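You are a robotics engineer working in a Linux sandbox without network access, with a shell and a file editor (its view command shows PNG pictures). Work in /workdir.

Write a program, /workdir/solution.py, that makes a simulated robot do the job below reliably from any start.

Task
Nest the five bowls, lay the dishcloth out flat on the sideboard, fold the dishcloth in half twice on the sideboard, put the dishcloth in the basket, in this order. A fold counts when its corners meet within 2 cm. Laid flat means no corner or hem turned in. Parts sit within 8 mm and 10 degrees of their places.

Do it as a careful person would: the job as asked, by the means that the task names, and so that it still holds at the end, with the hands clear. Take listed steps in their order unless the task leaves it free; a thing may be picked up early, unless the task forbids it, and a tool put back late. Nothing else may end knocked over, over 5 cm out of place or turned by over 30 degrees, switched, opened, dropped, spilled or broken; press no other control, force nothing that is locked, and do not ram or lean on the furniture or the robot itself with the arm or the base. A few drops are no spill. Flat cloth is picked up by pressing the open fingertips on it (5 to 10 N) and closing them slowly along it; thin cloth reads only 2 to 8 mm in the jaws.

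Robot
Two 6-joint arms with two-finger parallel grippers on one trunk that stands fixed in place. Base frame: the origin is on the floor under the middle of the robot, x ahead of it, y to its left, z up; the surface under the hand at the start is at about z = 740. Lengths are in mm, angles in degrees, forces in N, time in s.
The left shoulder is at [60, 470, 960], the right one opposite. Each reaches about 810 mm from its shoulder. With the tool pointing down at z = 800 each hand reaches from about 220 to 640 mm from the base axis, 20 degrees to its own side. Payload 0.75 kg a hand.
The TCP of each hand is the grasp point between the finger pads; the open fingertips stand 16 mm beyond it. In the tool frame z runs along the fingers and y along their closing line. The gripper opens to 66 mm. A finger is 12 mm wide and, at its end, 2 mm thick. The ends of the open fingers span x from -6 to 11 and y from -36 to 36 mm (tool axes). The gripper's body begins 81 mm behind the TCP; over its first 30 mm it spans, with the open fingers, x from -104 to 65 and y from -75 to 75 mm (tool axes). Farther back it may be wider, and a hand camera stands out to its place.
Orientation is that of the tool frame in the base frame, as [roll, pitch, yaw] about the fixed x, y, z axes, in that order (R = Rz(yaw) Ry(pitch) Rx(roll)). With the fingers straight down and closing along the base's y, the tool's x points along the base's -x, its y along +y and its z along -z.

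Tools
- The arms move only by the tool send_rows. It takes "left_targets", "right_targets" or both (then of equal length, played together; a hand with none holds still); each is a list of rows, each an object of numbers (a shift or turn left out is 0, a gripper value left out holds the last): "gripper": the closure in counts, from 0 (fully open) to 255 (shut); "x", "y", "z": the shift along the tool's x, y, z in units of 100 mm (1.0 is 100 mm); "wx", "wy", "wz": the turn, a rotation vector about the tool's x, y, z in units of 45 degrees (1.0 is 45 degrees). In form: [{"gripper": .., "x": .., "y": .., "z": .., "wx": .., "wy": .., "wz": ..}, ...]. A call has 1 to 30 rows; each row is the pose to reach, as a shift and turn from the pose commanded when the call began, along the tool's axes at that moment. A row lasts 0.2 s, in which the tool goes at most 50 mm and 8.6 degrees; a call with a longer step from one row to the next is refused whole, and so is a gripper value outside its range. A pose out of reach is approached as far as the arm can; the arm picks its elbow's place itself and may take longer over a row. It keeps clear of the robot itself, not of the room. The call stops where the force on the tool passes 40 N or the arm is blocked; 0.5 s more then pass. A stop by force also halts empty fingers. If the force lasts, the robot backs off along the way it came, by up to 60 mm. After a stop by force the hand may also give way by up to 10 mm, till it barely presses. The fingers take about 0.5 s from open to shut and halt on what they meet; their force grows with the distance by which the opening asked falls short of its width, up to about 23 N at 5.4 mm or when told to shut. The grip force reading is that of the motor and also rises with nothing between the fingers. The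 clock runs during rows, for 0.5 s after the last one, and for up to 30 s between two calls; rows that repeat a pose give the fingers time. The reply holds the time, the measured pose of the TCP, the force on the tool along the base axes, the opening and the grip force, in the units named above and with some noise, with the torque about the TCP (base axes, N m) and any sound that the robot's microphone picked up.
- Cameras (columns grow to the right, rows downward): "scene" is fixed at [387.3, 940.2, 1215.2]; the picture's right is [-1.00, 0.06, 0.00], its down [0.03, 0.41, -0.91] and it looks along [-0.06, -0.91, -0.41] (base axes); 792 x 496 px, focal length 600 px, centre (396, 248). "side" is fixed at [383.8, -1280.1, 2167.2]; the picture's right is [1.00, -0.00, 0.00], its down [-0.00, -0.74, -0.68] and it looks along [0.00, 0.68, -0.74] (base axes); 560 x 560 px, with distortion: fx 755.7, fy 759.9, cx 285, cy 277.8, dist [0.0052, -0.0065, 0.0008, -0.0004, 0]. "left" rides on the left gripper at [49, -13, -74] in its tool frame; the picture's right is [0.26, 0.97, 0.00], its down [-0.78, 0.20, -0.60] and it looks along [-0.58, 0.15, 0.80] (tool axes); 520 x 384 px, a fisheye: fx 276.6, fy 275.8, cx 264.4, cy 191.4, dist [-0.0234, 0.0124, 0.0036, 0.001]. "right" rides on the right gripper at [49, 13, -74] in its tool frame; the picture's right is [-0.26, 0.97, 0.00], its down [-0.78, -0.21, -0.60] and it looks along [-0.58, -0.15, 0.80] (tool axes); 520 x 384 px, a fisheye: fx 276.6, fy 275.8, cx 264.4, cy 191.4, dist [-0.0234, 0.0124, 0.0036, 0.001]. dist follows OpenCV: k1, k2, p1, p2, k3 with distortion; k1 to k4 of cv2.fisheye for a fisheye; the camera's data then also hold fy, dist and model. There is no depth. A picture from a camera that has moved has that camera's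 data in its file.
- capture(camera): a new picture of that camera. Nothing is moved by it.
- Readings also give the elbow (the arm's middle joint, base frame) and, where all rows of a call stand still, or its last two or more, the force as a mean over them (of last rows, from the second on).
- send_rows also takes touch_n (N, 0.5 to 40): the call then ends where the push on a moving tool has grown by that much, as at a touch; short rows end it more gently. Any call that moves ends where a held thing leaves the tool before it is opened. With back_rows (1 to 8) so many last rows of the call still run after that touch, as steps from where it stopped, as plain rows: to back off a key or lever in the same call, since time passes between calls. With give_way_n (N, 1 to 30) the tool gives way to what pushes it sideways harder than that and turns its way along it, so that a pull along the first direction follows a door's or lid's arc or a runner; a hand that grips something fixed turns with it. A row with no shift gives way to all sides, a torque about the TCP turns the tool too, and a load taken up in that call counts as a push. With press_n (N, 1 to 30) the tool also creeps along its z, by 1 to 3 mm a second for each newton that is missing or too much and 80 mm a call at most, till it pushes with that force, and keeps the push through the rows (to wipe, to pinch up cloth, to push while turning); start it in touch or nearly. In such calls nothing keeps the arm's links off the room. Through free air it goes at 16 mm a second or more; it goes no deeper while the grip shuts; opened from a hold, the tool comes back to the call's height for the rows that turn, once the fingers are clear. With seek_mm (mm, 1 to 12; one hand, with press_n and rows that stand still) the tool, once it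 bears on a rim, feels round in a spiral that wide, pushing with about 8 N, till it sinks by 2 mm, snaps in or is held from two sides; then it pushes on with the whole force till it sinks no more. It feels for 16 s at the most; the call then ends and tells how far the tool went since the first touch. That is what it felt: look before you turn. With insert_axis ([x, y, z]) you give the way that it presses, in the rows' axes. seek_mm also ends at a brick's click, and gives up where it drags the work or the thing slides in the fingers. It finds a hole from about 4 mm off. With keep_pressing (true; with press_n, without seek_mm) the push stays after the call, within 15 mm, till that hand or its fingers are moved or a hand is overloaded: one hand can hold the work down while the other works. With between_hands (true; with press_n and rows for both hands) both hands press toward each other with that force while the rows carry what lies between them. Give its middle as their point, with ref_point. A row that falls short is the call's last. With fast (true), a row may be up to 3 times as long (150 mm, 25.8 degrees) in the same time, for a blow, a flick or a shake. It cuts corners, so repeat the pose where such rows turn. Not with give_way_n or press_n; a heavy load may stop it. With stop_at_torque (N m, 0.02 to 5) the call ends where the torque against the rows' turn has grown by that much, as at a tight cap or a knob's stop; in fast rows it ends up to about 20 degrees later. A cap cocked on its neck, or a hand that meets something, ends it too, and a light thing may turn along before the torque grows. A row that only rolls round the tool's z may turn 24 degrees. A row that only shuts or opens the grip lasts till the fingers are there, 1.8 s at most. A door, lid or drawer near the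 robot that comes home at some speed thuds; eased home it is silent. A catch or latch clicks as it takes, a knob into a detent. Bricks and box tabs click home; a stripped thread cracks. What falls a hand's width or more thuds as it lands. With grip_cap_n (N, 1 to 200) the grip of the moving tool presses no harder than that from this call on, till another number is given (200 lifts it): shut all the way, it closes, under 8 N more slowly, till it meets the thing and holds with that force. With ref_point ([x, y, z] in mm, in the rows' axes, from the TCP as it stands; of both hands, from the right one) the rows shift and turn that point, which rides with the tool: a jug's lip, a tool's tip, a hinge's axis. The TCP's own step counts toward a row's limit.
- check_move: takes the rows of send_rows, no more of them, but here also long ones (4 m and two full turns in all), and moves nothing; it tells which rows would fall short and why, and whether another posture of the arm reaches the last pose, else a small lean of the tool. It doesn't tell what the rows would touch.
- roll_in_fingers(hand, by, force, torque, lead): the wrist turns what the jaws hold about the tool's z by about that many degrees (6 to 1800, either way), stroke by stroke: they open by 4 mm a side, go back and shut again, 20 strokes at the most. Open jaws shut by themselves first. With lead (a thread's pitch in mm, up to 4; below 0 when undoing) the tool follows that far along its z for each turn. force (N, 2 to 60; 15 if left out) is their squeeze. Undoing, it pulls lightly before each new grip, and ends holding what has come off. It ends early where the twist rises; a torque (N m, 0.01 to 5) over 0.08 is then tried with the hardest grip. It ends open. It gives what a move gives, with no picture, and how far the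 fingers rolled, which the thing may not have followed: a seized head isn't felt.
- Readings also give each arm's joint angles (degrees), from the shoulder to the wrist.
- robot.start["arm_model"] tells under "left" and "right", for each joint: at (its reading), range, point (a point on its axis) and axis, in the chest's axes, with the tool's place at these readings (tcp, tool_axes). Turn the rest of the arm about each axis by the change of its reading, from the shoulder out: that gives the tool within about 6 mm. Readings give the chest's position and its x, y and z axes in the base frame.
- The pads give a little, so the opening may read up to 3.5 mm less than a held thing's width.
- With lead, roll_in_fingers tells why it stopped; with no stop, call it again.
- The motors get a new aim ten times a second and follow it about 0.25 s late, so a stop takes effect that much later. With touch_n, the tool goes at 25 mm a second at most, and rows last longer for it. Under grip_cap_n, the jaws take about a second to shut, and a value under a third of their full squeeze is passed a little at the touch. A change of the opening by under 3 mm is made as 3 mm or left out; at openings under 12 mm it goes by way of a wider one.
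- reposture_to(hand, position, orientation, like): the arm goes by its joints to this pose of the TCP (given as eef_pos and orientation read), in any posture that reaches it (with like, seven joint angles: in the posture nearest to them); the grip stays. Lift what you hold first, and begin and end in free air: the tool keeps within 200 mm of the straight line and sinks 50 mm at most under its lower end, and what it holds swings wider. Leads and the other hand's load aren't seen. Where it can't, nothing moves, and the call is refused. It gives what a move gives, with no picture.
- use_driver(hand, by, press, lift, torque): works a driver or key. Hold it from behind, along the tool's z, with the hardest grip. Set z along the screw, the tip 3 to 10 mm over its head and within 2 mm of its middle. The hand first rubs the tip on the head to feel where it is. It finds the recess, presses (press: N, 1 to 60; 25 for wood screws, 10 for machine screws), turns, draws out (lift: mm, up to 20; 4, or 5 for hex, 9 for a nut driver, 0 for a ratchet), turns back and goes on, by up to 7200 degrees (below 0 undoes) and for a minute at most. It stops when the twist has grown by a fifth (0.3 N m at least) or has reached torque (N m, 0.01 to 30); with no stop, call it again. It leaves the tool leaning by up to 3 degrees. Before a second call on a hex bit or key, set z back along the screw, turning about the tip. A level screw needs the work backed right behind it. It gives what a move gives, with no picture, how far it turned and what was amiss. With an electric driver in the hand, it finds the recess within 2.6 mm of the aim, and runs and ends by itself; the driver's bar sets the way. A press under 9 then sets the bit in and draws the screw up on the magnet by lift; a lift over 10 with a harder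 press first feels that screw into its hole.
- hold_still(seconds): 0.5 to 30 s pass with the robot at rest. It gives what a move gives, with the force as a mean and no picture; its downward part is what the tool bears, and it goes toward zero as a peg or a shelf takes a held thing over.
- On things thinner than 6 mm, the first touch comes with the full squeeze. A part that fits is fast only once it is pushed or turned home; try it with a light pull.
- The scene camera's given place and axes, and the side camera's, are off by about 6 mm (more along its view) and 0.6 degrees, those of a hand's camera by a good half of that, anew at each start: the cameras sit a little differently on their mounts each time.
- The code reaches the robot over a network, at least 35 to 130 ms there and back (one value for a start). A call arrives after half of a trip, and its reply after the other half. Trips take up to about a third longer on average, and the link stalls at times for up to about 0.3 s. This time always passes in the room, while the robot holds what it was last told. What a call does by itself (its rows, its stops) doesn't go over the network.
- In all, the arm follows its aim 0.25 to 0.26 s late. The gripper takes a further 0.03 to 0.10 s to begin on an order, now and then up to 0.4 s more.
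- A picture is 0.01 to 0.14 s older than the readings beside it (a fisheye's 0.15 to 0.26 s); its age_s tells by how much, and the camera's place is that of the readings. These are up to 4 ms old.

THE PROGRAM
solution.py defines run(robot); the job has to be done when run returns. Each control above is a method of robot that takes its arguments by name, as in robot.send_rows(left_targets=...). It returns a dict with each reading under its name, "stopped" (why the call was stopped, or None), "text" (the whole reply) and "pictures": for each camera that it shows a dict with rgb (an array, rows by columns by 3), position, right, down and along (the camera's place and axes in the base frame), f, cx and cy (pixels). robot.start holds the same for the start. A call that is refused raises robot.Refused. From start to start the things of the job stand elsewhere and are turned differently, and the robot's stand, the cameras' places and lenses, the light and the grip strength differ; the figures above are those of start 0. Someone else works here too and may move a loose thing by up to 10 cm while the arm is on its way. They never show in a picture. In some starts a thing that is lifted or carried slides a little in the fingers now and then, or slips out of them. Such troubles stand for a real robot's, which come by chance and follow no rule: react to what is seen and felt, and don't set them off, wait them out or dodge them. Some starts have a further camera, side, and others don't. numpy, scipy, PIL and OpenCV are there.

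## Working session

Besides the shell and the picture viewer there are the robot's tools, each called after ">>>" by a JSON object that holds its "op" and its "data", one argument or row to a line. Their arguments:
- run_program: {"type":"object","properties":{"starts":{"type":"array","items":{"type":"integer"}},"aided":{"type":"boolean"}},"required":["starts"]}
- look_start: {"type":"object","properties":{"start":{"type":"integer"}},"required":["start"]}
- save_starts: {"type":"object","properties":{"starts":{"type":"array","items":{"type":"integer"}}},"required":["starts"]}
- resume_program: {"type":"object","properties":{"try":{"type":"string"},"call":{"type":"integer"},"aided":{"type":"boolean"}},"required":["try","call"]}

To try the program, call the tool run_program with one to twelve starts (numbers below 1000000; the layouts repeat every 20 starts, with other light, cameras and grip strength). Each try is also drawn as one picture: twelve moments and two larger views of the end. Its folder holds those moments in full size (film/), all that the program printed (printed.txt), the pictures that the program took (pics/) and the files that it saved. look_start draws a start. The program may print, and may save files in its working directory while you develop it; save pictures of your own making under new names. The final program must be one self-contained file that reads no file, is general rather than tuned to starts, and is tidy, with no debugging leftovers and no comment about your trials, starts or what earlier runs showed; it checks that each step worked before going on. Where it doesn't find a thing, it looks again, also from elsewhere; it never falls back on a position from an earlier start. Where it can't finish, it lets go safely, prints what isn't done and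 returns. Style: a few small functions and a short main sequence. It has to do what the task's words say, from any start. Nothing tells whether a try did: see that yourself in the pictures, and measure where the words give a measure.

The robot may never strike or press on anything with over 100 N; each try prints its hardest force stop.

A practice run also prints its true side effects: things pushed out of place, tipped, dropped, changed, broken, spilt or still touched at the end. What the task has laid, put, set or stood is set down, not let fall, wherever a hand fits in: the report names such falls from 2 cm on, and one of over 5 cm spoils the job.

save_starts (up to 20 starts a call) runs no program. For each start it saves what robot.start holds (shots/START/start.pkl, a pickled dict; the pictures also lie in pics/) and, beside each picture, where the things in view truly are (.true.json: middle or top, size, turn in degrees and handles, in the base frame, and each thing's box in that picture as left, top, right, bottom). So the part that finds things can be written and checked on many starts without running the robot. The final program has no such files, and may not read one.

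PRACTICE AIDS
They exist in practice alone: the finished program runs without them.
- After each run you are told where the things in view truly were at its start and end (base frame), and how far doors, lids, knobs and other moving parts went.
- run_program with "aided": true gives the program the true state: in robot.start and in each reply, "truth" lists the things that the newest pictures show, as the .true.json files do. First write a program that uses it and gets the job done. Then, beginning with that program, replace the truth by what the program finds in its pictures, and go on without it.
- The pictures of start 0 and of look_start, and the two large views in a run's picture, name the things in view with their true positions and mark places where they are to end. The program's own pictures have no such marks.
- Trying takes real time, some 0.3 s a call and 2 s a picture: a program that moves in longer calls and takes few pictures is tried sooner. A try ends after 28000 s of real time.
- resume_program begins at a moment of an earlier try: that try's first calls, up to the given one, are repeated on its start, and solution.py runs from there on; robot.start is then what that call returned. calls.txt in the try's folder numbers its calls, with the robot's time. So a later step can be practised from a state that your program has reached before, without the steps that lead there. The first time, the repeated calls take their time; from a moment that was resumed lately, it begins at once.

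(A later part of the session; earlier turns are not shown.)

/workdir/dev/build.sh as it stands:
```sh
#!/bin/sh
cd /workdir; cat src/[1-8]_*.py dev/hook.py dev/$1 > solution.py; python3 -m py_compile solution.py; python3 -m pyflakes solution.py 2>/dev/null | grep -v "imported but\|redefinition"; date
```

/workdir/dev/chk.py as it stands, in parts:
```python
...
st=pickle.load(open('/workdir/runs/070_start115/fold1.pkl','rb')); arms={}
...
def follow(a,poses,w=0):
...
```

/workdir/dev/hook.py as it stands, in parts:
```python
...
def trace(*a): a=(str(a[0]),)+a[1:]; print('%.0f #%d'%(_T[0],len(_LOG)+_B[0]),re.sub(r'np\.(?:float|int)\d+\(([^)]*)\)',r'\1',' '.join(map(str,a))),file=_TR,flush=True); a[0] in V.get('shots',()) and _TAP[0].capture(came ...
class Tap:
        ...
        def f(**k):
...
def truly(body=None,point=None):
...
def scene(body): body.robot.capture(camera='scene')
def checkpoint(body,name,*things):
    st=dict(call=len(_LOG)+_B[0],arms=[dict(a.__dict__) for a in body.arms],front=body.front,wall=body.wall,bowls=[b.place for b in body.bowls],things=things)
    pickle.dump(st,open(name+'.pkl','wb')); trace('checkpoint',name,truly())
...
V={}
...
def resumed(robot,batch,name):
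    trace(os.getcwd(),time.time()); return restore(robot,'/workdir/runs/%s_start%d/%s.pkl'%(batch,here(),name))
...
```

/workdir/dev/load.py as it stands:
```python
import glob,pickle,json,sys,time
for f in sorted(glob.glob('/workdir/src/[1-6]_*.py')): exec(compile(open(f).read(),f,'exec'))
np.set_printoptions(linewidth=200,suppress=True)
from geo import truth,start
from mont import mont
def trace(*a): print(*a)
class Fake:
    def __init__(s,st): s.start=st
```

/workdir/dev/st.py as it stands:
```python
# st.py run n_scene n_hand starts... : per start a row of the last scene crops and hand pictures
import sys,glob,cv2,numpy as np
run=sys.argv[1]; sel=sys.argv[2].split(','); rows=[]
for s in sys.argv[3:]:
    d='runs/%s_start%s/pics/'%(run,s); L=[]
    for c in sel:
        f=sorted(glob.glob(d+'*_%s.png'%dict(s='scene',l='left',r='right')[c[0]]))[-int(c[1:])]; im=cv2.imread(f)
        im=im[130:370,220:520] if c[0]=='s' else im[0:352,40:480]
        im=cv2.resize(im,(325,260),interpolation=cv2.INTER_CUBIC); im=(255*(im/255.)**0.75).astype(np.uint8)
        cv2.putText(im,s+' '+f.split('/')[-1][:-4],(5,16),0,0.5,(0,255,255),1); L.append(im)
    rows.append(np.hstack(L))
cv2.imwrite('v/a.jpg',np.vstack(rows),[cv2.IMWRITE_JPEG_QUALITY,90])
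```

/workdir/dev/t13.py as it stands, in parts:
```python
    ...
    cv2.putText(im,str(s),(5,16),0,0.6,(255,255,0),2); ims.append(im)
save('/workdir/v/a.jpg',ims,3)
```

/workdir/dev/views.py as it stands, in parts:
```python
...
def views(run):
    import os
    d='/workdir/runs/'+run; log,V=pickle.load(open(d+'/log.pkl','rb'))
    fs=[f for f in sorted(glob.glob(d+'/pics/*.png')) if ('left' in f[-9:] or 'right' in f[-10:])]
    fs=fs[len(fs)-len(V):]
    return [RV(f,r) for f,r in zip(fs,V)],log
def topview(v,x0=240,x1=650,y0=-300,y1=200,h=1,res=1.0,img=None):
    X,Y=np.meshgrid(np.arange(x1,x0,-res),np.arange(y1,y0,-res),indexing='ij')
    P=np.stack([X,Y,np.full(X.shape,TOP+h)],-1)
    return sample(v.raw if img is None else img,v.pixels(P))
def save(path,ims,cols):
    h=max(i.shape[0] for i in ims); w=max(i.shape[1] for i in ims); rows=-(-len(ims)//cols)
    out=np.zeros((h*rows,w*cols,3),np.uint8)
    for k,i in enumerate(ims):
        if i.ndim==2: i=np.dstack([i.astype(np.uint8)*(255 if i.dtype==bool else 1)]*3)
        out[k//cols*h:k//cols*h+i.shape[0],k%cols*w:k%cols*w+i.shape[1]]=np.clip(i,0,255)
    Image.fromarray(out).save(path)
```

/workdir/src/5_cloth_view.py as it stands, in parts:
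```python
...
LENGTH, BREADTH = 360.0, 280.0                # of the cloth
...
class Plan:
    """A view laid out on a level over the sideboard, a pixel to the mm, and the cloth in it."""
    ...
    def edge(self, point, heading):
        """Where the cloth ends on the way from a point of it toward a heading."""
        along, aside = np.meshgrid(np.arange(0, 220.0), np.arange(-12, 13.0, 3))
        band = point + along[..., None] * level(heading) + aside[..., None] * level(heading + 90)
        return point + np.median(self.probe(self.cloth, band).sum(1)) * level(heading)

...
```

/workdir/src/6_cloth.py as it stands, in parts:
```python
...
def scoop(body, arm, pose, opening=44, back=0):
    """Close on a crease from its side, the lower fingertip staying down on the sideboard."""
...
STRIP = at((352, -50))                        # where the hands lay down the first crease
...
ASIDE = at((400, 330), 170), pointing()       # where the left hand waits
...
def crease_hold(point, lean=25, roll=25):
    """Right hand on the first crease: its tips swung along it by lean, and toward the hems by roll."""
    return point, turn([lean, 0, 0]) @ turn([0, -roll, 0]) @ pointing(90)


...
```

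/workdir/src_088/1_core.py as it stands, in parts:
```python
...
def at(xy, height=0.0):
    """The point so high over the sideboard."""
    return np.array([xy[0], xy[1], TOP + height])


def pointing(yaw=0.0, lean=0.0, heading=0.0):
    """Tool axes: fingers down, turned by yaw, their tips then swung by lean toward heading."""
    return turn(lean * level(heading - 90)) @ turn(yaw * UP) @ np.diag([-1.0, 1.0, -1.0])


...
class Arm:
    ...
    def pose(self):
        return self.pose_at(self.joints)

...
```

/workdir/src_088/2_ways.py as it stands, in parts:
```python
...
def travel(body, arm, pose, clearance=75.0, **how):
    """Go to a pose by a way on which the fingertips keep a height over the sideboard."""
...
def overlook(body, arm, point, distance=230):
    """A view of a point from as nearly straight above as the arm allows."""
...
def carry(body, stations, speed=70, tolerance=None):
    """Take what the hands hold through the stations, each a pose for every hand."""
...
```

```bash
cd /workdir; cat > dev/tr.sh <<'E'
#!/bin/sh
# tr.sh run 'regex' width starts...
cd /workdir; r=$1; x=$2; w=$3; shift 3
for s in "$@"; do echo "== $s $(grep -h ' V ' runs/${r}_start$s/trace.txt | sed -e "s/.* V //" -e "s/'shots': ([^)]*),\?//" -e "s/['{} ]//g")"; sed -n '/checkpoint fold1/,$p' runs/${r}_start$s/trace.txt | grep -hE "^[0-9]* #[0-9]* ($x)( |\$)" | sed -e 's/^[0-9]* #[0-9]* //' -e 's/ top [0-9]* open.*//' -e 's/\.0\b//g' -e 's/, /,/g' -e 's/SPREAD/SP/' -e 's/checkpoint //' | cut -c1-$w; done
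E
for s in 136 142 144 146 137 139 143 145 147; do echo "$s $(grep -h ' S ' runs/090_start$s/trace.txt | sed -e 's/^[0-9]* #[0-9]* S //' -e 's/, /,/g' -e 's/ \([uvn]\) / \1/g' | tr '\n' ';')"; done; sh dev/tr.sh 090 'scooped|in|turn|hover|low|rfree|pinned|out|UNFINISHED' 120 136 142 144 146 140 141
```

```text
136 nom [-38,74,-94] u20 v-5 n-19;lean75 [-22,81,-88] u24 v-9 n-17;lean45 [-51,47,-103] u6 v-5 n-23;nom [-44,72,-93] u18 v-5 n-20;roll+20 [-41,67,-95] u16 v-4 n-21;roll-15 [-45,71,-92] u16 v-6 n-20;nom [-45,70,-93] u16 v-5 n-19;yaw+20 [-52,67,-94] u14 v-7 n-21;yaw-20 [-35,75,-92] u18 v-5 n-17;nom [-41,74,-92] u18 v-6 n-18;x+35 [-37,84,-87] u22 v-4 n-14;x-30 [-37,70,-96] u15 v-6 n-20;nom [-45,74,-91] u17 v-5 n-18;y-30 [-55,63,-93] u6 v-6 n-22;nom [-47,73,-91] u17 v-4 n-19;
142 nom [-22,78,-104] u3 v5 n-13;lean75 [-1,95,-93] u7 v-1 n-13;lean45 [-26,60,-115] u12 v7 n-14;nom [-21,81,-104] u19 v4 n-15;roll+20 [-11,83,-102] u20 v6 n-12;roll-15 [-32,74,-104] u12 v0 n-22;nom [-27,76,-105] u16 v3 n-19;yaw+20 [-36,69,-106] u10 v1 n-23;yaw-20 [-5,88,-102] u21 v3 n-8;nom [-25,77,-105] u16 v3 n-18;x+35 [-13,84,-103] u22 v4 n-16;x-30 [-29,68,-109] u17 v2 n-24;nom [-25,81,-103] u22 v4 n-16;y-30 [-24,78,-105] u21 v4 n-19;nom [-22,80,-105] u26 v4 n-17;
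144 nom [-20,79,-101] u5 v0 n-13;lean75 [7,93,-88] u6 v-5 n-10;lean45 [-33,65,-111] u11 v1 n-7;nom [-8,89,-98] u16 v-1 n-7;roll+20 [7,91,-94] u10 v1 n-5;roll-15 [-24,84,-98] u12 v-2 n-12;nom [-10,89,-96] u14 v-1 n-8;yaw+20 [-42,73,-102] u8 v-3 n-16;yaw-20 [24,87,-96] u13 v-2 n-1;nom [-12,88,-97] u15 v-2 n-8;x+35 [0,90,-96] u16 v-2 n-8;x-30 [-19,83,-99] u14 v-1 n-10;nom [-12,90,-95] u14 v-1 n-6;y-30 [-19,88,-95] u14 v-1 n-7;nom [-12,89,-96] u18 v-2 n-6;
146 nom [11,85,-62] u11 v7 n-8;lean75 [20,83,-53] u11 v6 n-10;lean45 [-26,75,-73] u8 v5 n-13;nom [-7,83,-62] u11 v6 n-13;roll+20 [-4,79,-63] u12 v9 n-15;roll-15 [-17,81,-66] u10 v5 n-16;nom [-13,80,-65] u11 v5 n-17;yaw+20 [-17,80,-66] u9 v6 n-17;yaw-20 [-3,80,-63] u14 v5 n-15;nom [-10,81,-65] u11 v6 n-16;x+35 [6,86,-61] u16 v9 n-12;x-30 [-18,78,-67] u8 v4 n-20;nom [-9,86,-62] u15 v8 n-14;y-30 [-31,79,-61] u7 v7 n-20;nom [-16,81,-63] u13 v7 n-17;
137 nom [-20,75,-100] u4 v2 n-12;up30 [-33,72,-98] u3 v2 n-12;up70 [-42,63,-96] u3 v3 n-15;up110 [-38,65,-97] u3 v1 n-16;up150 [-23,82,-92] u8 v0 n-18;up190 [-26,80,-93] u8 v1 n-20;lean85 [-29,90,-76] u11 v-2 n-24;lean70 [-22,85,-91] u20 v0 n-26;
139 nom [-28,73,-105] u2 v2 n-13;up30 [-38,71,-102] u3 v0 n-15;up70 [-47,67,-100] u4 v0 n-19;up110 [-47,65,-100] u4 v0 n-23;up150 [-25,82,-98] u11 v-1 n-23;up190 [-29,79,-99] u7 v-2 n-24;lean85 [-50,78,-81] u3 v-6 n-27;lean70 [-42,68,-100] u-7 v-5 n-31;
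143 nom [-23,82,-96] u16 v-1 n-14;up30 [-26,85,-93] u17 v-1 n-13;up70 [-36,87,-86] u23 v0 n-14;up110 [-27,94,-82] u28 v0 n-4;up150 [-20,98,-80] u31 v0 n-7;up190 [-26,97,-79] u32 v0 n-6;lean85 [-65,64,-71] u8 v-7 n-39;lean70 [-44,82,-83] u20 v-3 n-33;
145 nom [-31,79,-104] u6 v0 n-13;up30 [-42,75,-101] u5 v-1 n-14;up70 [-54,71,-97] u6 v-1 n-17;up110 [-58,64,-97] u7 v0 n-20;up150 [-42,79,-97] u11 v-1 n-22;up190 [-34,86,-94] u12 v-2 n-22;lean85 [-54,79,-80] u4 v-6 n-27;lean70 [-28,88,-95] u15 v-3 n-28;
147 nom [-37,74,-96] u6 v0 n-16;up30 [-51,64,-94] u3 v-1 n-18;up70 [-57,68,-90] u6 v1 n-19;up110 [-59,59,-91] u6 v0 n-25;up150 [-49,69,-90] u11 v0 n-24;up190 [-43,76,-89] u-1 v-3 n-34;lean85 [-26,93,-73] u11 v-7 n-39;lean70 [-28,86,-88] u26 v-1 n-26;
== 136 full:0,deep:20,low:5,lean:35,open:40,back:0
scooped 2 [-0.3  3.4  3.7] | GAPS [36,-9,0] [-2,-5,1] NL [422,147,741] NR [465,-208,741]
in 2.3 [-1.   0.2  0.2] [[18.6,34.4],[27.4,14.8]] | GAPS [5,-10,-19] [0,-6,0] NL [366,133,851] NR [470,-164,741]
turn [449. -79. 876.] | GAPS [7,-16,-10] [-3,10,-2] NL [455,-50,891] NR [470,121,743]
hover [469. 125. 743.] 0 [[1,-4],[-2,6]] | SP 87.3 at [464,106,778] [[-10,-12,40],[6,14,-36],[3,24,-38],[0,-28,32]]
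low [453. 106. 753.] | SP 33.3 at [463,126,752] [[-9,9,16],[6,-7,-10],[3,3,-12],[1,-6,6]]
rfree | SP 33.7 at [464,126,753] [[-8,10,16],[5,-7,-10],[2,3,-12],[1,-6,7]]
pinned [-0. -0. -2.] | SP 34.1 at [465,126,754] [[-7,10,17],[4,-6,-11],[2,4,-13],[1,-6,8]]
out | SP 29.8 at [466,131,742] [[-7,17,-2],[3,-11,0],[1,-1,-2],[3,-6,2]]
scooped 3.5 [3.  2.2 7. ] | SP 27.9 at [466,131,743] [[-7,17,-2],[3,-9,0],[0,1,-2],[4,-8,3]]
== 142 full:0,deep:20,low:5,lean:35,open:40,back:0
scooped 2 [1.6 3.3 7. ] | GAPS [-8,1,2] [2,1,1] NL [475,136,741] NR [472,-221,741]
in 1.7 [-1.6 -0.1 -0.7] [[12.2,17.1],[11.5,-11.4]] | GAPS [3,-23,-17] [1,1,1] NL [371,130,836] NR [477,-170,741]
turn [461. -84. 880.] | GAPS [-19,-12,-62] [-19,1,0] NL [472,-70,887] NR [431,130,741]
hover [429. 129. 743.] 0 [[2,1],[-17,2]] | GAPS [-20,-52,-44] [-19,1,0] NL [479,79,815] NR [431,130,741]
low [414. 110. 754.] | SP 50.5 at [418,118,748] [[6,6,15],[10,14,-7],[-10,14,-7],[-5,-34,-2]]
rfree | SP 55.2 at [423,119,748] [[8,12,16],[8,13,-7],[-12,14,-7],[-3,-39,-2]]
pinned [-1.  3.  0.] | SP 53.6 at [424,120,748] [[8,12,15],[7,14,-7],[-13,14,-7],[-3,-38,-1]]
out | SP 65.3 at [422,124,745] [[2,22,6],[8,10,-4],[-10,10,-4],[0,-42,1]]
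scooped 4.9 [3.1 1.9 2.8] | SP 69.2 at [422,127,742] [[2,24,-1],[8,10,-1],[-11,10,-1],[1,-45,4]]
== 144 full:0,deep:12,low:4,lean:45,open:40,back:22
scooped 2.1 [1.9 2.9 8.3] | GAPS [-2,-1,2] [13,3,1] NL [472,122,741] NR [458,-238,741]
in 2.4 [-0.5  0.4 -0.6] [[10.1,32.4],[12.2,15.6]] | GAPS [4,-12,-12] [14,6,1] NL [384,126,845] NR [467,-189,741]
turn [466. -83. 879.] | GAPS [6,-12,-6] [2,-5,-1] NL [465,-61,895] NR [452,105,742]
hover [456. 108. 743.] -2 [[-4,-2],[-2,-8]] | SP 82.1 at [463,92,779] [[6,-5,41],[-11,14,-37],[-9,8,-38],[13,-17,35]]
low [440.  89. 754.] | SP 35.3 at [448,103,755] [[-7,7,17],[3,1,-13],[5,-5,-14],[-1,-4,10]]
rfree | SP 37.8 at [455,108,756] [[-2,11,18],[-2,-3,-14],[0,-9,-14],[4,0,10]]
pinned [-0.  1. -0.] | SP 38.1 at [456,108,756] [[-1,11,18],[-3,-2,-14],[0,-8,-15],[5,-1,11]]
out | SP 30.1 at [458,114,743] [[1,17,-2],[-4,-7,-1],[-2,-13,-2],[5,2,4]]
scooped 2.1 [1.8 1.6 1.8] | SP 30.1 at [458,113,743] [[0,19,-2],[-5,-5,-1],[-2,-11,-2],[6,-4,4]]
== 146 full:0,deep:20,low:4,lean:45,open:40,back:30
scooped 2.5 [-0.4  2.1  4.5] | GAPS [24,2,-6] [1,0,2] NL [422,151,747] NR [460,-203,741]
in 2.6 [ 2.3 -0.  -0.4] [[16.6,32.2],[14,12.6]] | GAPS [4,-17,-10] [2,0,2] NL [398,146,876] NR [462,-148,741]
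turn [435. -81. 883.] | GAPS [-4,-16,-8] [0,-8,-1] NL [444,-55,898] NR [446,133,742]
hover [453. 131. 743.] 1 [[-7,1],[-7,-6]] | SP 88.9 at [446,106,778] [[2,-14,41],[0,26,-36],[0,19,-37],[-2,-30,33]]
low [439. 112. 753.] | SP 28.7 at [445,130,752] [[1,8,15],[0,3,-10],[0,-4,-11],[-2,-7,7]]
rfree | SP 29.1 at [444,130,752] [[2,9,15],[0,3,-10],[0,-4,-11],[-2,-7,7]]
pinned [-1.  1. -1.] | SP 28.2 at [444,130,752] [[2,9,14],[0,3,-10],[0,-4,-11],[-2,-7,6]]
out | SP 18.5 at [445,136,744] [[4,11,-1],[0,0,-2],[0,-7,-3],[-5,-3,7]]
scooped 3.8 [1.9 3.1 4.9] | SP 19.7 at [445,138,743] [[5,11,0],[0,-1,-1],[0,-8,-2],[-4,-2,4]]
== 140 full:0,deep:20,low:4,lean:45,open:40,back:30
scooped 0 [-0.8  0.1  0.5] | GAPS [2,-2,2] [-8,0,2] NL [471,128,741] NR [468,-231,741]
UNFINISHED the fingers did not catch the dishcloth
== 141 full:1,deep:20,low:4,lean:45,open:40,back:30
scooped 0 [0.2 0.5 1.8] | GAPS [3,-3,1] [2,1,1] NL [468,138,741] NR [469,-222,741]
UNFINISHED the fingers did not catch the dishcloth
```

```bash
cd /workdir/dev && cat > t15.py <<'E'
# top views of the strip's left end before the scoop, with the aimed spot
from views import *
import re
ims=[]
for a in sys.argv[1:]:
    run='%s_start%s'%tuple(a.split(':')); vs,log=views(run)
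    L=[l for l in open('/workdir/runs/'+run+'/trace.txt') if ' crease ' in l or ' scooped ' in l]
    n=int(re.search(r'#(\d+)',L[0]).group(1)); v=[v for v in vs if v.rec[0]<=n][-1]
    spot=np.array(re.findall(r'\[([^\]]*)\]',L[0])[1].split(),float)
    im=np.ascontiguousarray(topview(v,310,500,20,160,h=6,res=0.5)); im=(255*(im/255.)**0.75).astype(np.uint8)
    cv2.circle(im,(int((160-spot[1])*2),int((500-spot[0])*2)),4,(0,0,255),-1)
    cv2.putText(im,a[4:]+' w'+L[1].split()[3]+' '+re.search(r'GAPS (\[[^\]]*\])',L[1]).group(1),(5,16),0,0.55,(255,255,0),2); ims.append(im)
save('/workdir/v/a.jpg',ims,6)
E
python3 t15.py 090:136 090:146 090:140 090:141 090:143 089:124 090:137 090:139 090:142 090:144 090:145 090:147 089:126 089:130 089:132 089:133 089:134 089:135; cd ..; for s in 136 146 140 141 143 137; do grep -hE ' (crease|OUTLINE) ' runs/090_start$s/trace.txt | head -2 | cut -c1-130; done
```

```text
328 #237 OUTLINE [410. -48.] [152. 373.] 1 43932 | GAPS [35, -9, 0] [-3, -5, 1] NL [425, 146, 741] NR [467, -213, 741] top 767 ope
332 #240 crease [390.3 131.3 740. ] [347.8 113.3 745. ] | GAPS [35, -9, 0] [-3, -5, 1] NL [425, 146, 741] NR [467, -213, 741] top 
369 #264 OUTLINE [411. -40.] [365. 150.] 89 41776 | GAPS [27, -1, 0] [1, 0, 2] NL [431, 147, 741] NR [461, -211, 741] top 770 open
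372 #267 crease [390.7 135.  740. ] [351. 117. 745.] | GAPS [27, -1, 0] [1, 0, 2] NL [431, 147, 741] NR [461, -211, 741] top 770 o
358 #254 OUTLINE [409. -50.] [365. 150.] 90 45229 | GAPS [1, -1, 2] [-8, 0, 2] NL [471, 129, 741] NR [468, -231, 741] top 757 open
362 #257 crease [389. 129. 740.] [347. 111. 745.] | GAPS [1, -1, 2] [-8, 0, 2] NL [471, 129, 741] NR [468, -231, 741] top 757 open
368 #258 OUTLINE [413. -50.] [360. 152.] 90 43647 | GAPS [3, -3, 1] [2, 1, 1] NL [468, 138, 741] NR [469, -222, 741] top 757 open 
372 #261 crease [392.9 129.  740. ] [332. 111. 745.] | GAPS [3, -3, 1] [2, 1, 1] NL [468, 138, 741] NR [469, -222, 741] top 757 op
379 #255 OUTLINE [410. -56.] [363. 150.] 89 42204 | GAPS [4, 0, 2] [-3, -1, 2] NL [472, 126, 741] NR [467, -232, 741] top 757 open
383 #258 crease [389.9 123.  740. ] [347. 105. 745.] | GAPS [4, 0, 2] [-3, -1, 2] NL [472, 126, 741] NR [467, -232, 741] top 757 o
366 #245 OUTLINE [413. -51.] [152. 362.] 1 42132 | GAPS [3, -2, 1] [2, 1, 1] NL [467, 137, 741] NR [477, -222, 741] top 757 open 0
370 #248 crease [392.5 127.  740. ] [349. 109. 745.] | GAPS [3, -2, 1] [2, 1, 1] NL [467, 137, 741] NR [477, -222, 741] top 757 op
```

View /workdir/v/a.jpg

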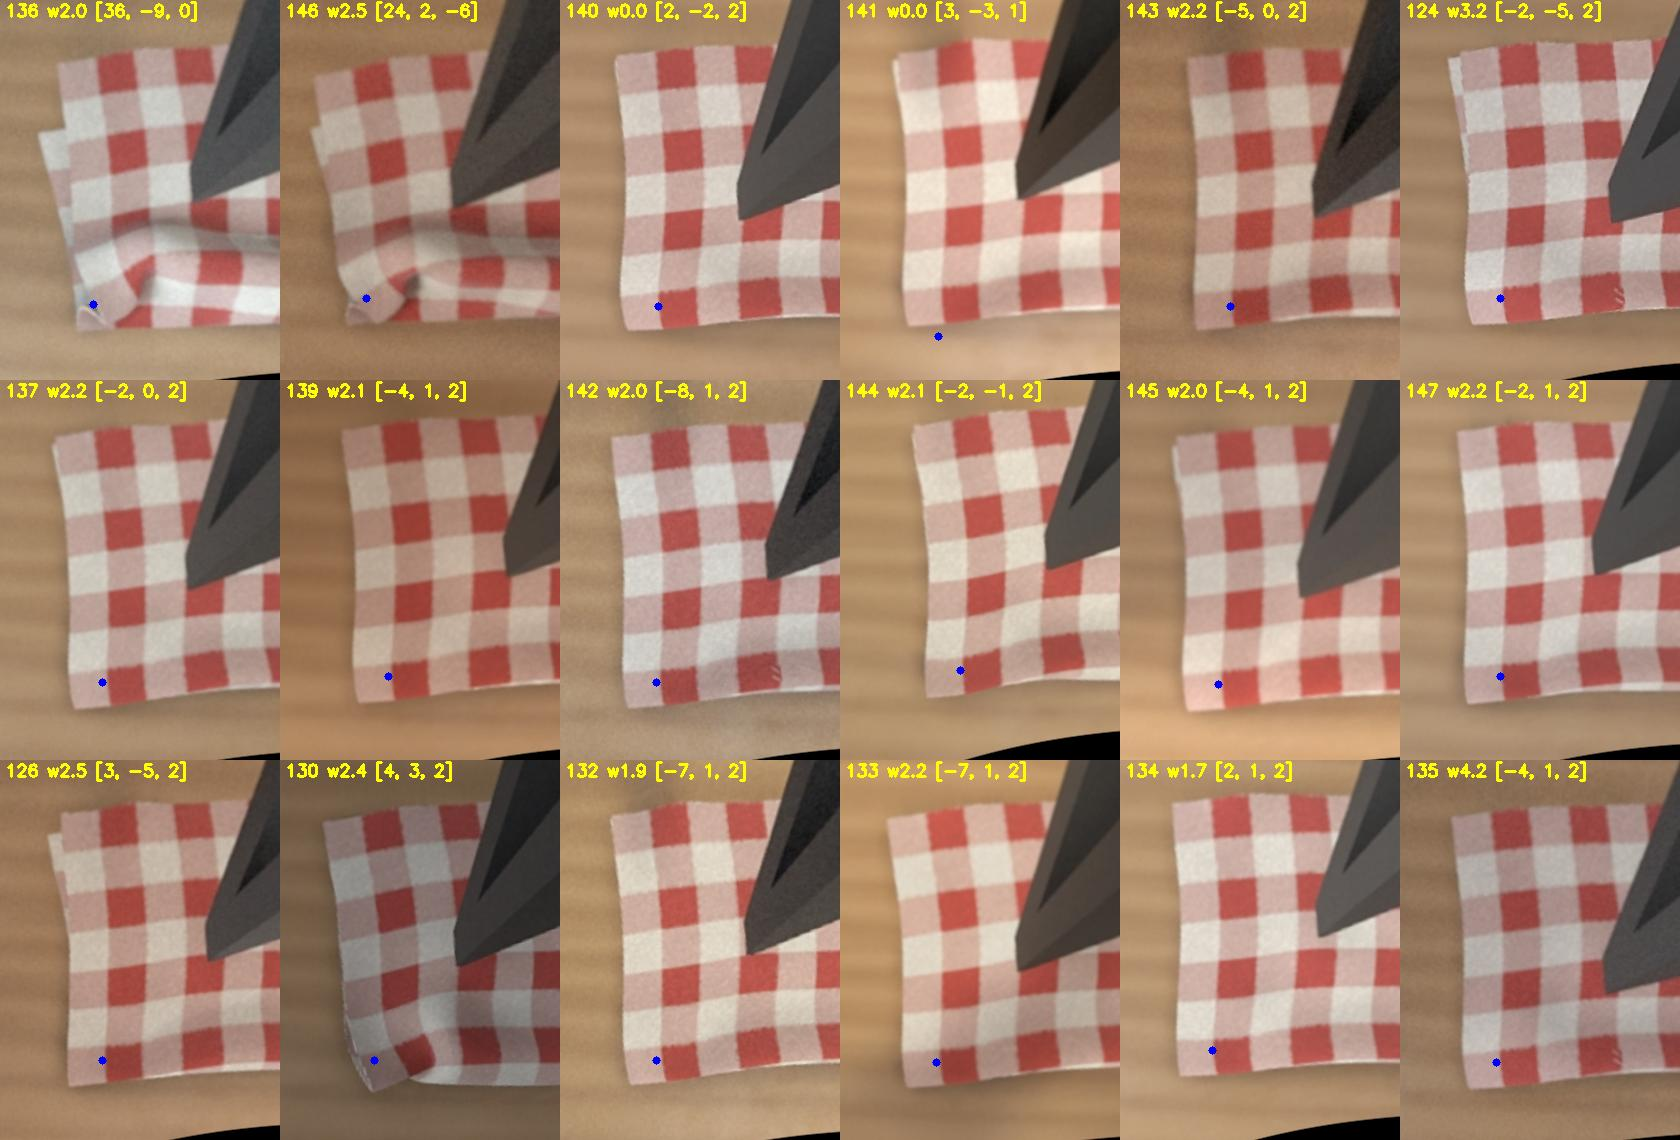

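```bash
cd /workdir
for s in 136 146 144 137; do grep -hE ' (hem|press|closed|hang|low) ' runs/090_start$s/trace.txt | head -7| sed -e 's/, /,/g' -e 's/^[0-9]* #[0-9]* //' -e 's/open.*//' | cut -c1-150; echo; done
cat > dev/n19.py <<'E'
def vary(robot): V.update(shots=('P',),full=0,deep=20,low=4,lean=45,open=40,back=30)
def find_spot(body):
    left,right=body.arms
    plan = Plan(overlook(body, left, STRIP + [24, LENGTH / 2 - 10, 0], 200), body)
    end = plan.edge(STRIP + [45, LENGTH / 2 - 50, 0], 90)
    spot = at(Plan(plan.view, body, 14).edge(end - [0, 18, 0], 180) + [12, 0, 0], 5)
    travel(body, left, ASIDE, rest=0)
    return end,spot
def main(robot):
    body,_=resumed(robot,'089','fold1'); left,right=body.arms
    end,spot=find_spot(body)
    travel(body, left, (at((480,400),220),pointing()), rest=0)
    scoop(body, right, crease_hold(spot))
    checkpoint(body,'scooped',end,spot)
    for x,y,h,lean,roll in ((6,-4,35,27,28),(14,-8,55,30,32),(24,-14,75,32,35),(38,-20,95,34,35),(55,-28,115,36,30)):
        carry(body,[{right:crease_hold(at(spot+[x,y,0],h),lean,roll)}],speed=60,tolerance=1.5)
        trace('P',right.pose[0].round(),truly(body))
E
cd dev; cat > t14.py <<'E'
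from chk import *
spot=np.array([350,110,745.])
follow(R,[crease_hold(spot)]+[crease_hold(at(spot+[x,y,0],h),lean,roll) for x,y,h,lean,roll in ((6,-4,35,27,28),(14,-8,55,30,32),(24,-14,75,32,35),(38,-20,95,34,35),(55,-28,115,36,30))])
E
python3 t14.py; cd ..; grep -h 'checkpoint fold1' runs/089_start128/trace.txt | cut -c1-40; sh dev/build.sh n19.py
```

```text
hem right 23.2 [-0.5  0.   0. ] | [[275,186,743],[279,-167,741],[552,-164,741],[552,192,741]] top 744 
hem left 15.2 [1.3 0.  0. ] | [[275,186,743],[279,-167,741],[552,-164,741],[552,192,741]] top 744 
press [([-0.1,1.5,-2.2],8.2,0.04),([2.0,-1.1,2.0],11.1,0.27)]
closed [(2.3,8.2),(2.0,13.5)] | [[309,196,743],[299,-165,741],[531,-162,741],[533,197,741]] top 758 
hang | GAPS [4,-1,-9] [25,2,5] NL [495,144,773] NR [494,-214,763] top 898 
low [[2.1,-4.0,3.6],[-0.6,2.9,2.4]] | GAPS [35,-6,0] [-4,-3,1] NL [427,145,741] NR [467,-214,741] top 767 
hang [ 351.  198. 1085.] [ 452.  196. 1077.] | GAPS [8,-14,-12] [-12,-45,-9] NL [454,221,1096] NR [466,191,750] top 1096 

hem right 23.1 [-0.5  0.   0. ] | [[274,185,744],[279,-171,741],[554,-169,741],[552,188,741]] top 744 
hem left 15.9 [1.2 0.  0. ] | [[274,185,744],[279,-171,741],[554,-169,741],[552,188,741]] top 744 
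press [([-2.0,0.0,-1.2],9.4,0.0),([2.2,0.5,1.2],9.6,0.08)]
press [([-2.5,1.7,-1.2],10.3,0.09),([1.2,-0.8,0.8],9.3,0.17)]
closed [(2.3,7.2),(2.0,6.4)] | [[309,192,743],[294,-169,741],[517,-171,741],[533,188,741]] top 757 
hang | GAPS [10,1,-15] [7,2,2] NL [495,140,780] NR [499,-218,760] top 892 
low [[-3.0,-3.7,2.2],[4.3,2.2,5.5]] | GAPS [27,-1,0] [1,-1,2] NL [433,142,741] NR [465,-217,741] top 768 

hem right 24.0 [-0.5 -0.   0. ] | [[279,183,744],[281,-174,741],[556,-175,741],[556,183,741]] top 744 
hem left 15.4 [1. 0. 0.] | [[279,183,744],[281,-174,741],[556,-175,741],[556,183,741]] top 744 
press [([-0.5,-0.1,1.6],14.9,0.04),([-1.6,1.2,0.0],10.4,-0.04)]
press [([0.1,1.1,1.6],11.3,-0.14),([-0.7,-0.2,0.2],14.3,-0.26)]
press [([0.1,1.5,1.6],12.8,-0.13),([-0.6,-0.5,0.3],8.1,-0.16)]
closed [(2.4,13.0),(7.7,10.4)] | [[309,186,744],[296,-174,741],[534,-172,741],[534,185,741]] top 754 
hang | GAPS [10,-3,-1] [29,0,-1] NL [498,125,761] NR [487,-235,764] top 896 

hem right 24.7 [-0.8  0.   0. ] | [[280,187,744],[281,-168,741],[557,-171,741],[557,187,741]] top 744 
hem left 15.2 [1.2 0.  0. ] | [[280,187,744],[281,-168,741],[557,-171,741],[557,187,741]] top 744 
press [([1.9,0.5,0.5],11.6,-0.13),([-1.4,-0.2,0.8],9.6,-0.23)]
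closed [(2.3,11.3),(2.7,12.2)] | [[300,186,742],[309,-174,741],[538,-171,741],[526,188,741]] top 758 
hang | GAPS [25,-3,-2] [31,2,5] NL [483,134,764] NR [503,-221,759] top 896 
low [[2.9,-1.2,2.9],[2.2,2.0,1.8]] | GAPS [4,-2,1] [2,1,1] NL [467,137,741] NR [477,-221,741] top 763 
hang [ 349.  198. 1084.] [ 466.  196. 1076.] | GAPS [3,-17,-20] [-52,3,-22] NL [470,219,1099] NR [478,163,763] top 1099 

r [350. 110.   5.] [ 68.  56.  65. -29.  30.   2.] step 0 low 24 x 214 384 slab 241
r [356. 106.  35.] [ 68.  52.  69. -35.  29.   8.] step 1 low 51 x 210 384 slab 233
r [364. 102.  55.] [ 68.  49.  73. -46.  27.  20.] step 1 low 63 x 204 385 slab 236
r [374.  96.  75.] [ 68.  46.  76. -53.  27.  27.] step 1 low 77 x 204 389 slab 243
r [388.  90.  95.] [ 66.  44.  77. -52.  25.  26.] step 0 low 96 x 218 403 slab 257
r [405.  82. 115.] [ 61.  41.  77. -33.  21.   6.] step 2 low 118 x 252 429 slab 280
362 #250 checkpoint fold1 | GAPS [0, 1, 
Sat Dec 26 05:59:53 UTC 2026
```

>>> {"op": "resume_program", "data": {
  "try": "089_start128",
  "call": 250,
  "aided": true
}}

```text
start 128: the program ran to its end; ended at 406 s after 38 calls; force stops 0; side effects: dish cloth is still touched; picture: runs/091_start128/film.png
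truly, at the start (base frame, mm): blue prep bowl middle [350.0, 206.0, 765.0], turned -69.0 degrees; green prep bowl middle [558.0, 355.0, 763.0], turned -92.0 degrees; yellow prep bowl middle [393.0, 367.0, 761.0], turned -106.0 degrees; orange prep bowl middle [503.0, 128.0, 759.0], turned -60.0 degrees; red prep bowl middle [480.0, 223.0, 757.0], turned -98.0 degrees; dishcloth middle [417.0, -28.0, 753.0], its own corners [[337.0, 77.0, 741.0], [332.0, -116.0, 741.0], [520.0, -131.0, 751.0], [513.0, 60.0, 741.0]], 40% lying open; sideboard top [448.0, -30.0, 740.0], turned 90.0 degrees; cloth basket top [440.0, -355.0, 744.0], turned -90.0 degrees; basket middle [440.0, -355.0, 762.0], turned -90.0 degrees
truly, at the end (base frame, mm): blue prep bowl middle [351.0, 318.0, 765.0], turned -67.0 degrees; green prep bowl middle [350.0, 316.0, 767.0], turned -78.0 degrees; yellow prep bowl middle [351.0, 320.0, 769.0], turned -103.0 degrees; orange prep bowl middle [351.0, 320.0, 771.0], turned -99.0 degrees; red prep bowl middle [351.0, 317.0, 773.0], turned -96.0 degrees; dishcloth middle [416.0, -53.0, 760.0], its own corners [[464.0, 134.0, 747.0], [472.0, -227.0, 741.0], [473.0, -224.0, 742.0], [459.0, 133.0, 756.0]], 42% lying open; sideboard top [448.0, -30.0, 740.0], turned 90.0 degrees; cloth basket top [440.0, -355.0, 744.0], turned -90.0 degrees; basket middle [440.0, -355.0, 762.0], turned -90.0 degrees
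```

```bash
cd /workdir && cut -c1-170 runs/091_start128/trace.txt; python3 - <<'E'
import glob,cv2,numpy as np
L=[]
def crop(f,box,k=2.2):
    im=cv2.imread(f)[box[1]:box[1]+180,box[0]:box[0]+240]; im=cv2.resize(im,(408,306),interpolation=cv2.INTER_CUBIC); im=(255*(im/255.)**0.75).astype(np.uint8)
    cv2.putText(im,f.split('/')[1][-3:]+' '+f.split('/')[-1][:-4],(5,16),0,0.5,(0,255,255),1); return im
fs=sorted(glob.glob('runs/091_start128/pics/*scene.png'))[-4:]
L+=[crop(f,(270,170)) for f in fs]
for r in ('090_start136','090_start146','089_start130','089_start128'):
    fs=sorted(glob.glob('runs/%s/pics/*scene.png'%r)); fs=[f for f in fs if int(f.split('/')[-1][:3])>150][:2]
    L+=[crop(f,(270,150)) for f in fs]
cv2.imwrite('v/a.jpg',np.vstack([np.hstack(L[i:i+4]) for i in (0,4,8)]),[cv2.IMWRITE_JPEG_QUALITY,90])
E
```

```text
0 #0 /workdir/runs/091_start128 1798265520.9283254
384 #264 scooped 1.9 [0.7 3.  6.3] | GAPS [-7, 3, 2] [2, 3, 1] NL [470, 131, 741] NR [472, -227, 741] top 757 open 0.51
384 #264 checkpoint scooped | GAPS [-7, 3, 2] [2, 3, 1] NL [470, 131, 741] NR [472, -227, 741] top 757 open 0.51
389 #268 P [356. 108. 774.] | GAPS [-8, 3, 2] [2, 3, 1] NL [470, 130, 741] NR [472, -227, 741] top 777 open 0.50
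391 #271 P [365. 103. 796.] | GAPS [-9, 2, 2] [2, 3, 1] NL [469, 131, 741] NR [472, -227, 741] top 800 open 0.49
395 #275 P [375.  97. 814.] | GAPS [-10, 2, 1] [2, 3, 1] NL [465, 132, 741] NR [472, -227, 741] top 819 open 0.48
398 #279 P [387.  91. 835.] | GAPS [-9, 0, 6] [2, 3, 1] NL [463, 133, 741] NR [472, -227, 741] top 840 open 0.46
406 #287 P [406.  84. 855.] | GAPS [-5, -1, 9] [1, 3, 1] NL [464, 134, 747] NR [472, -227, 741] top 859 open 0.42
```

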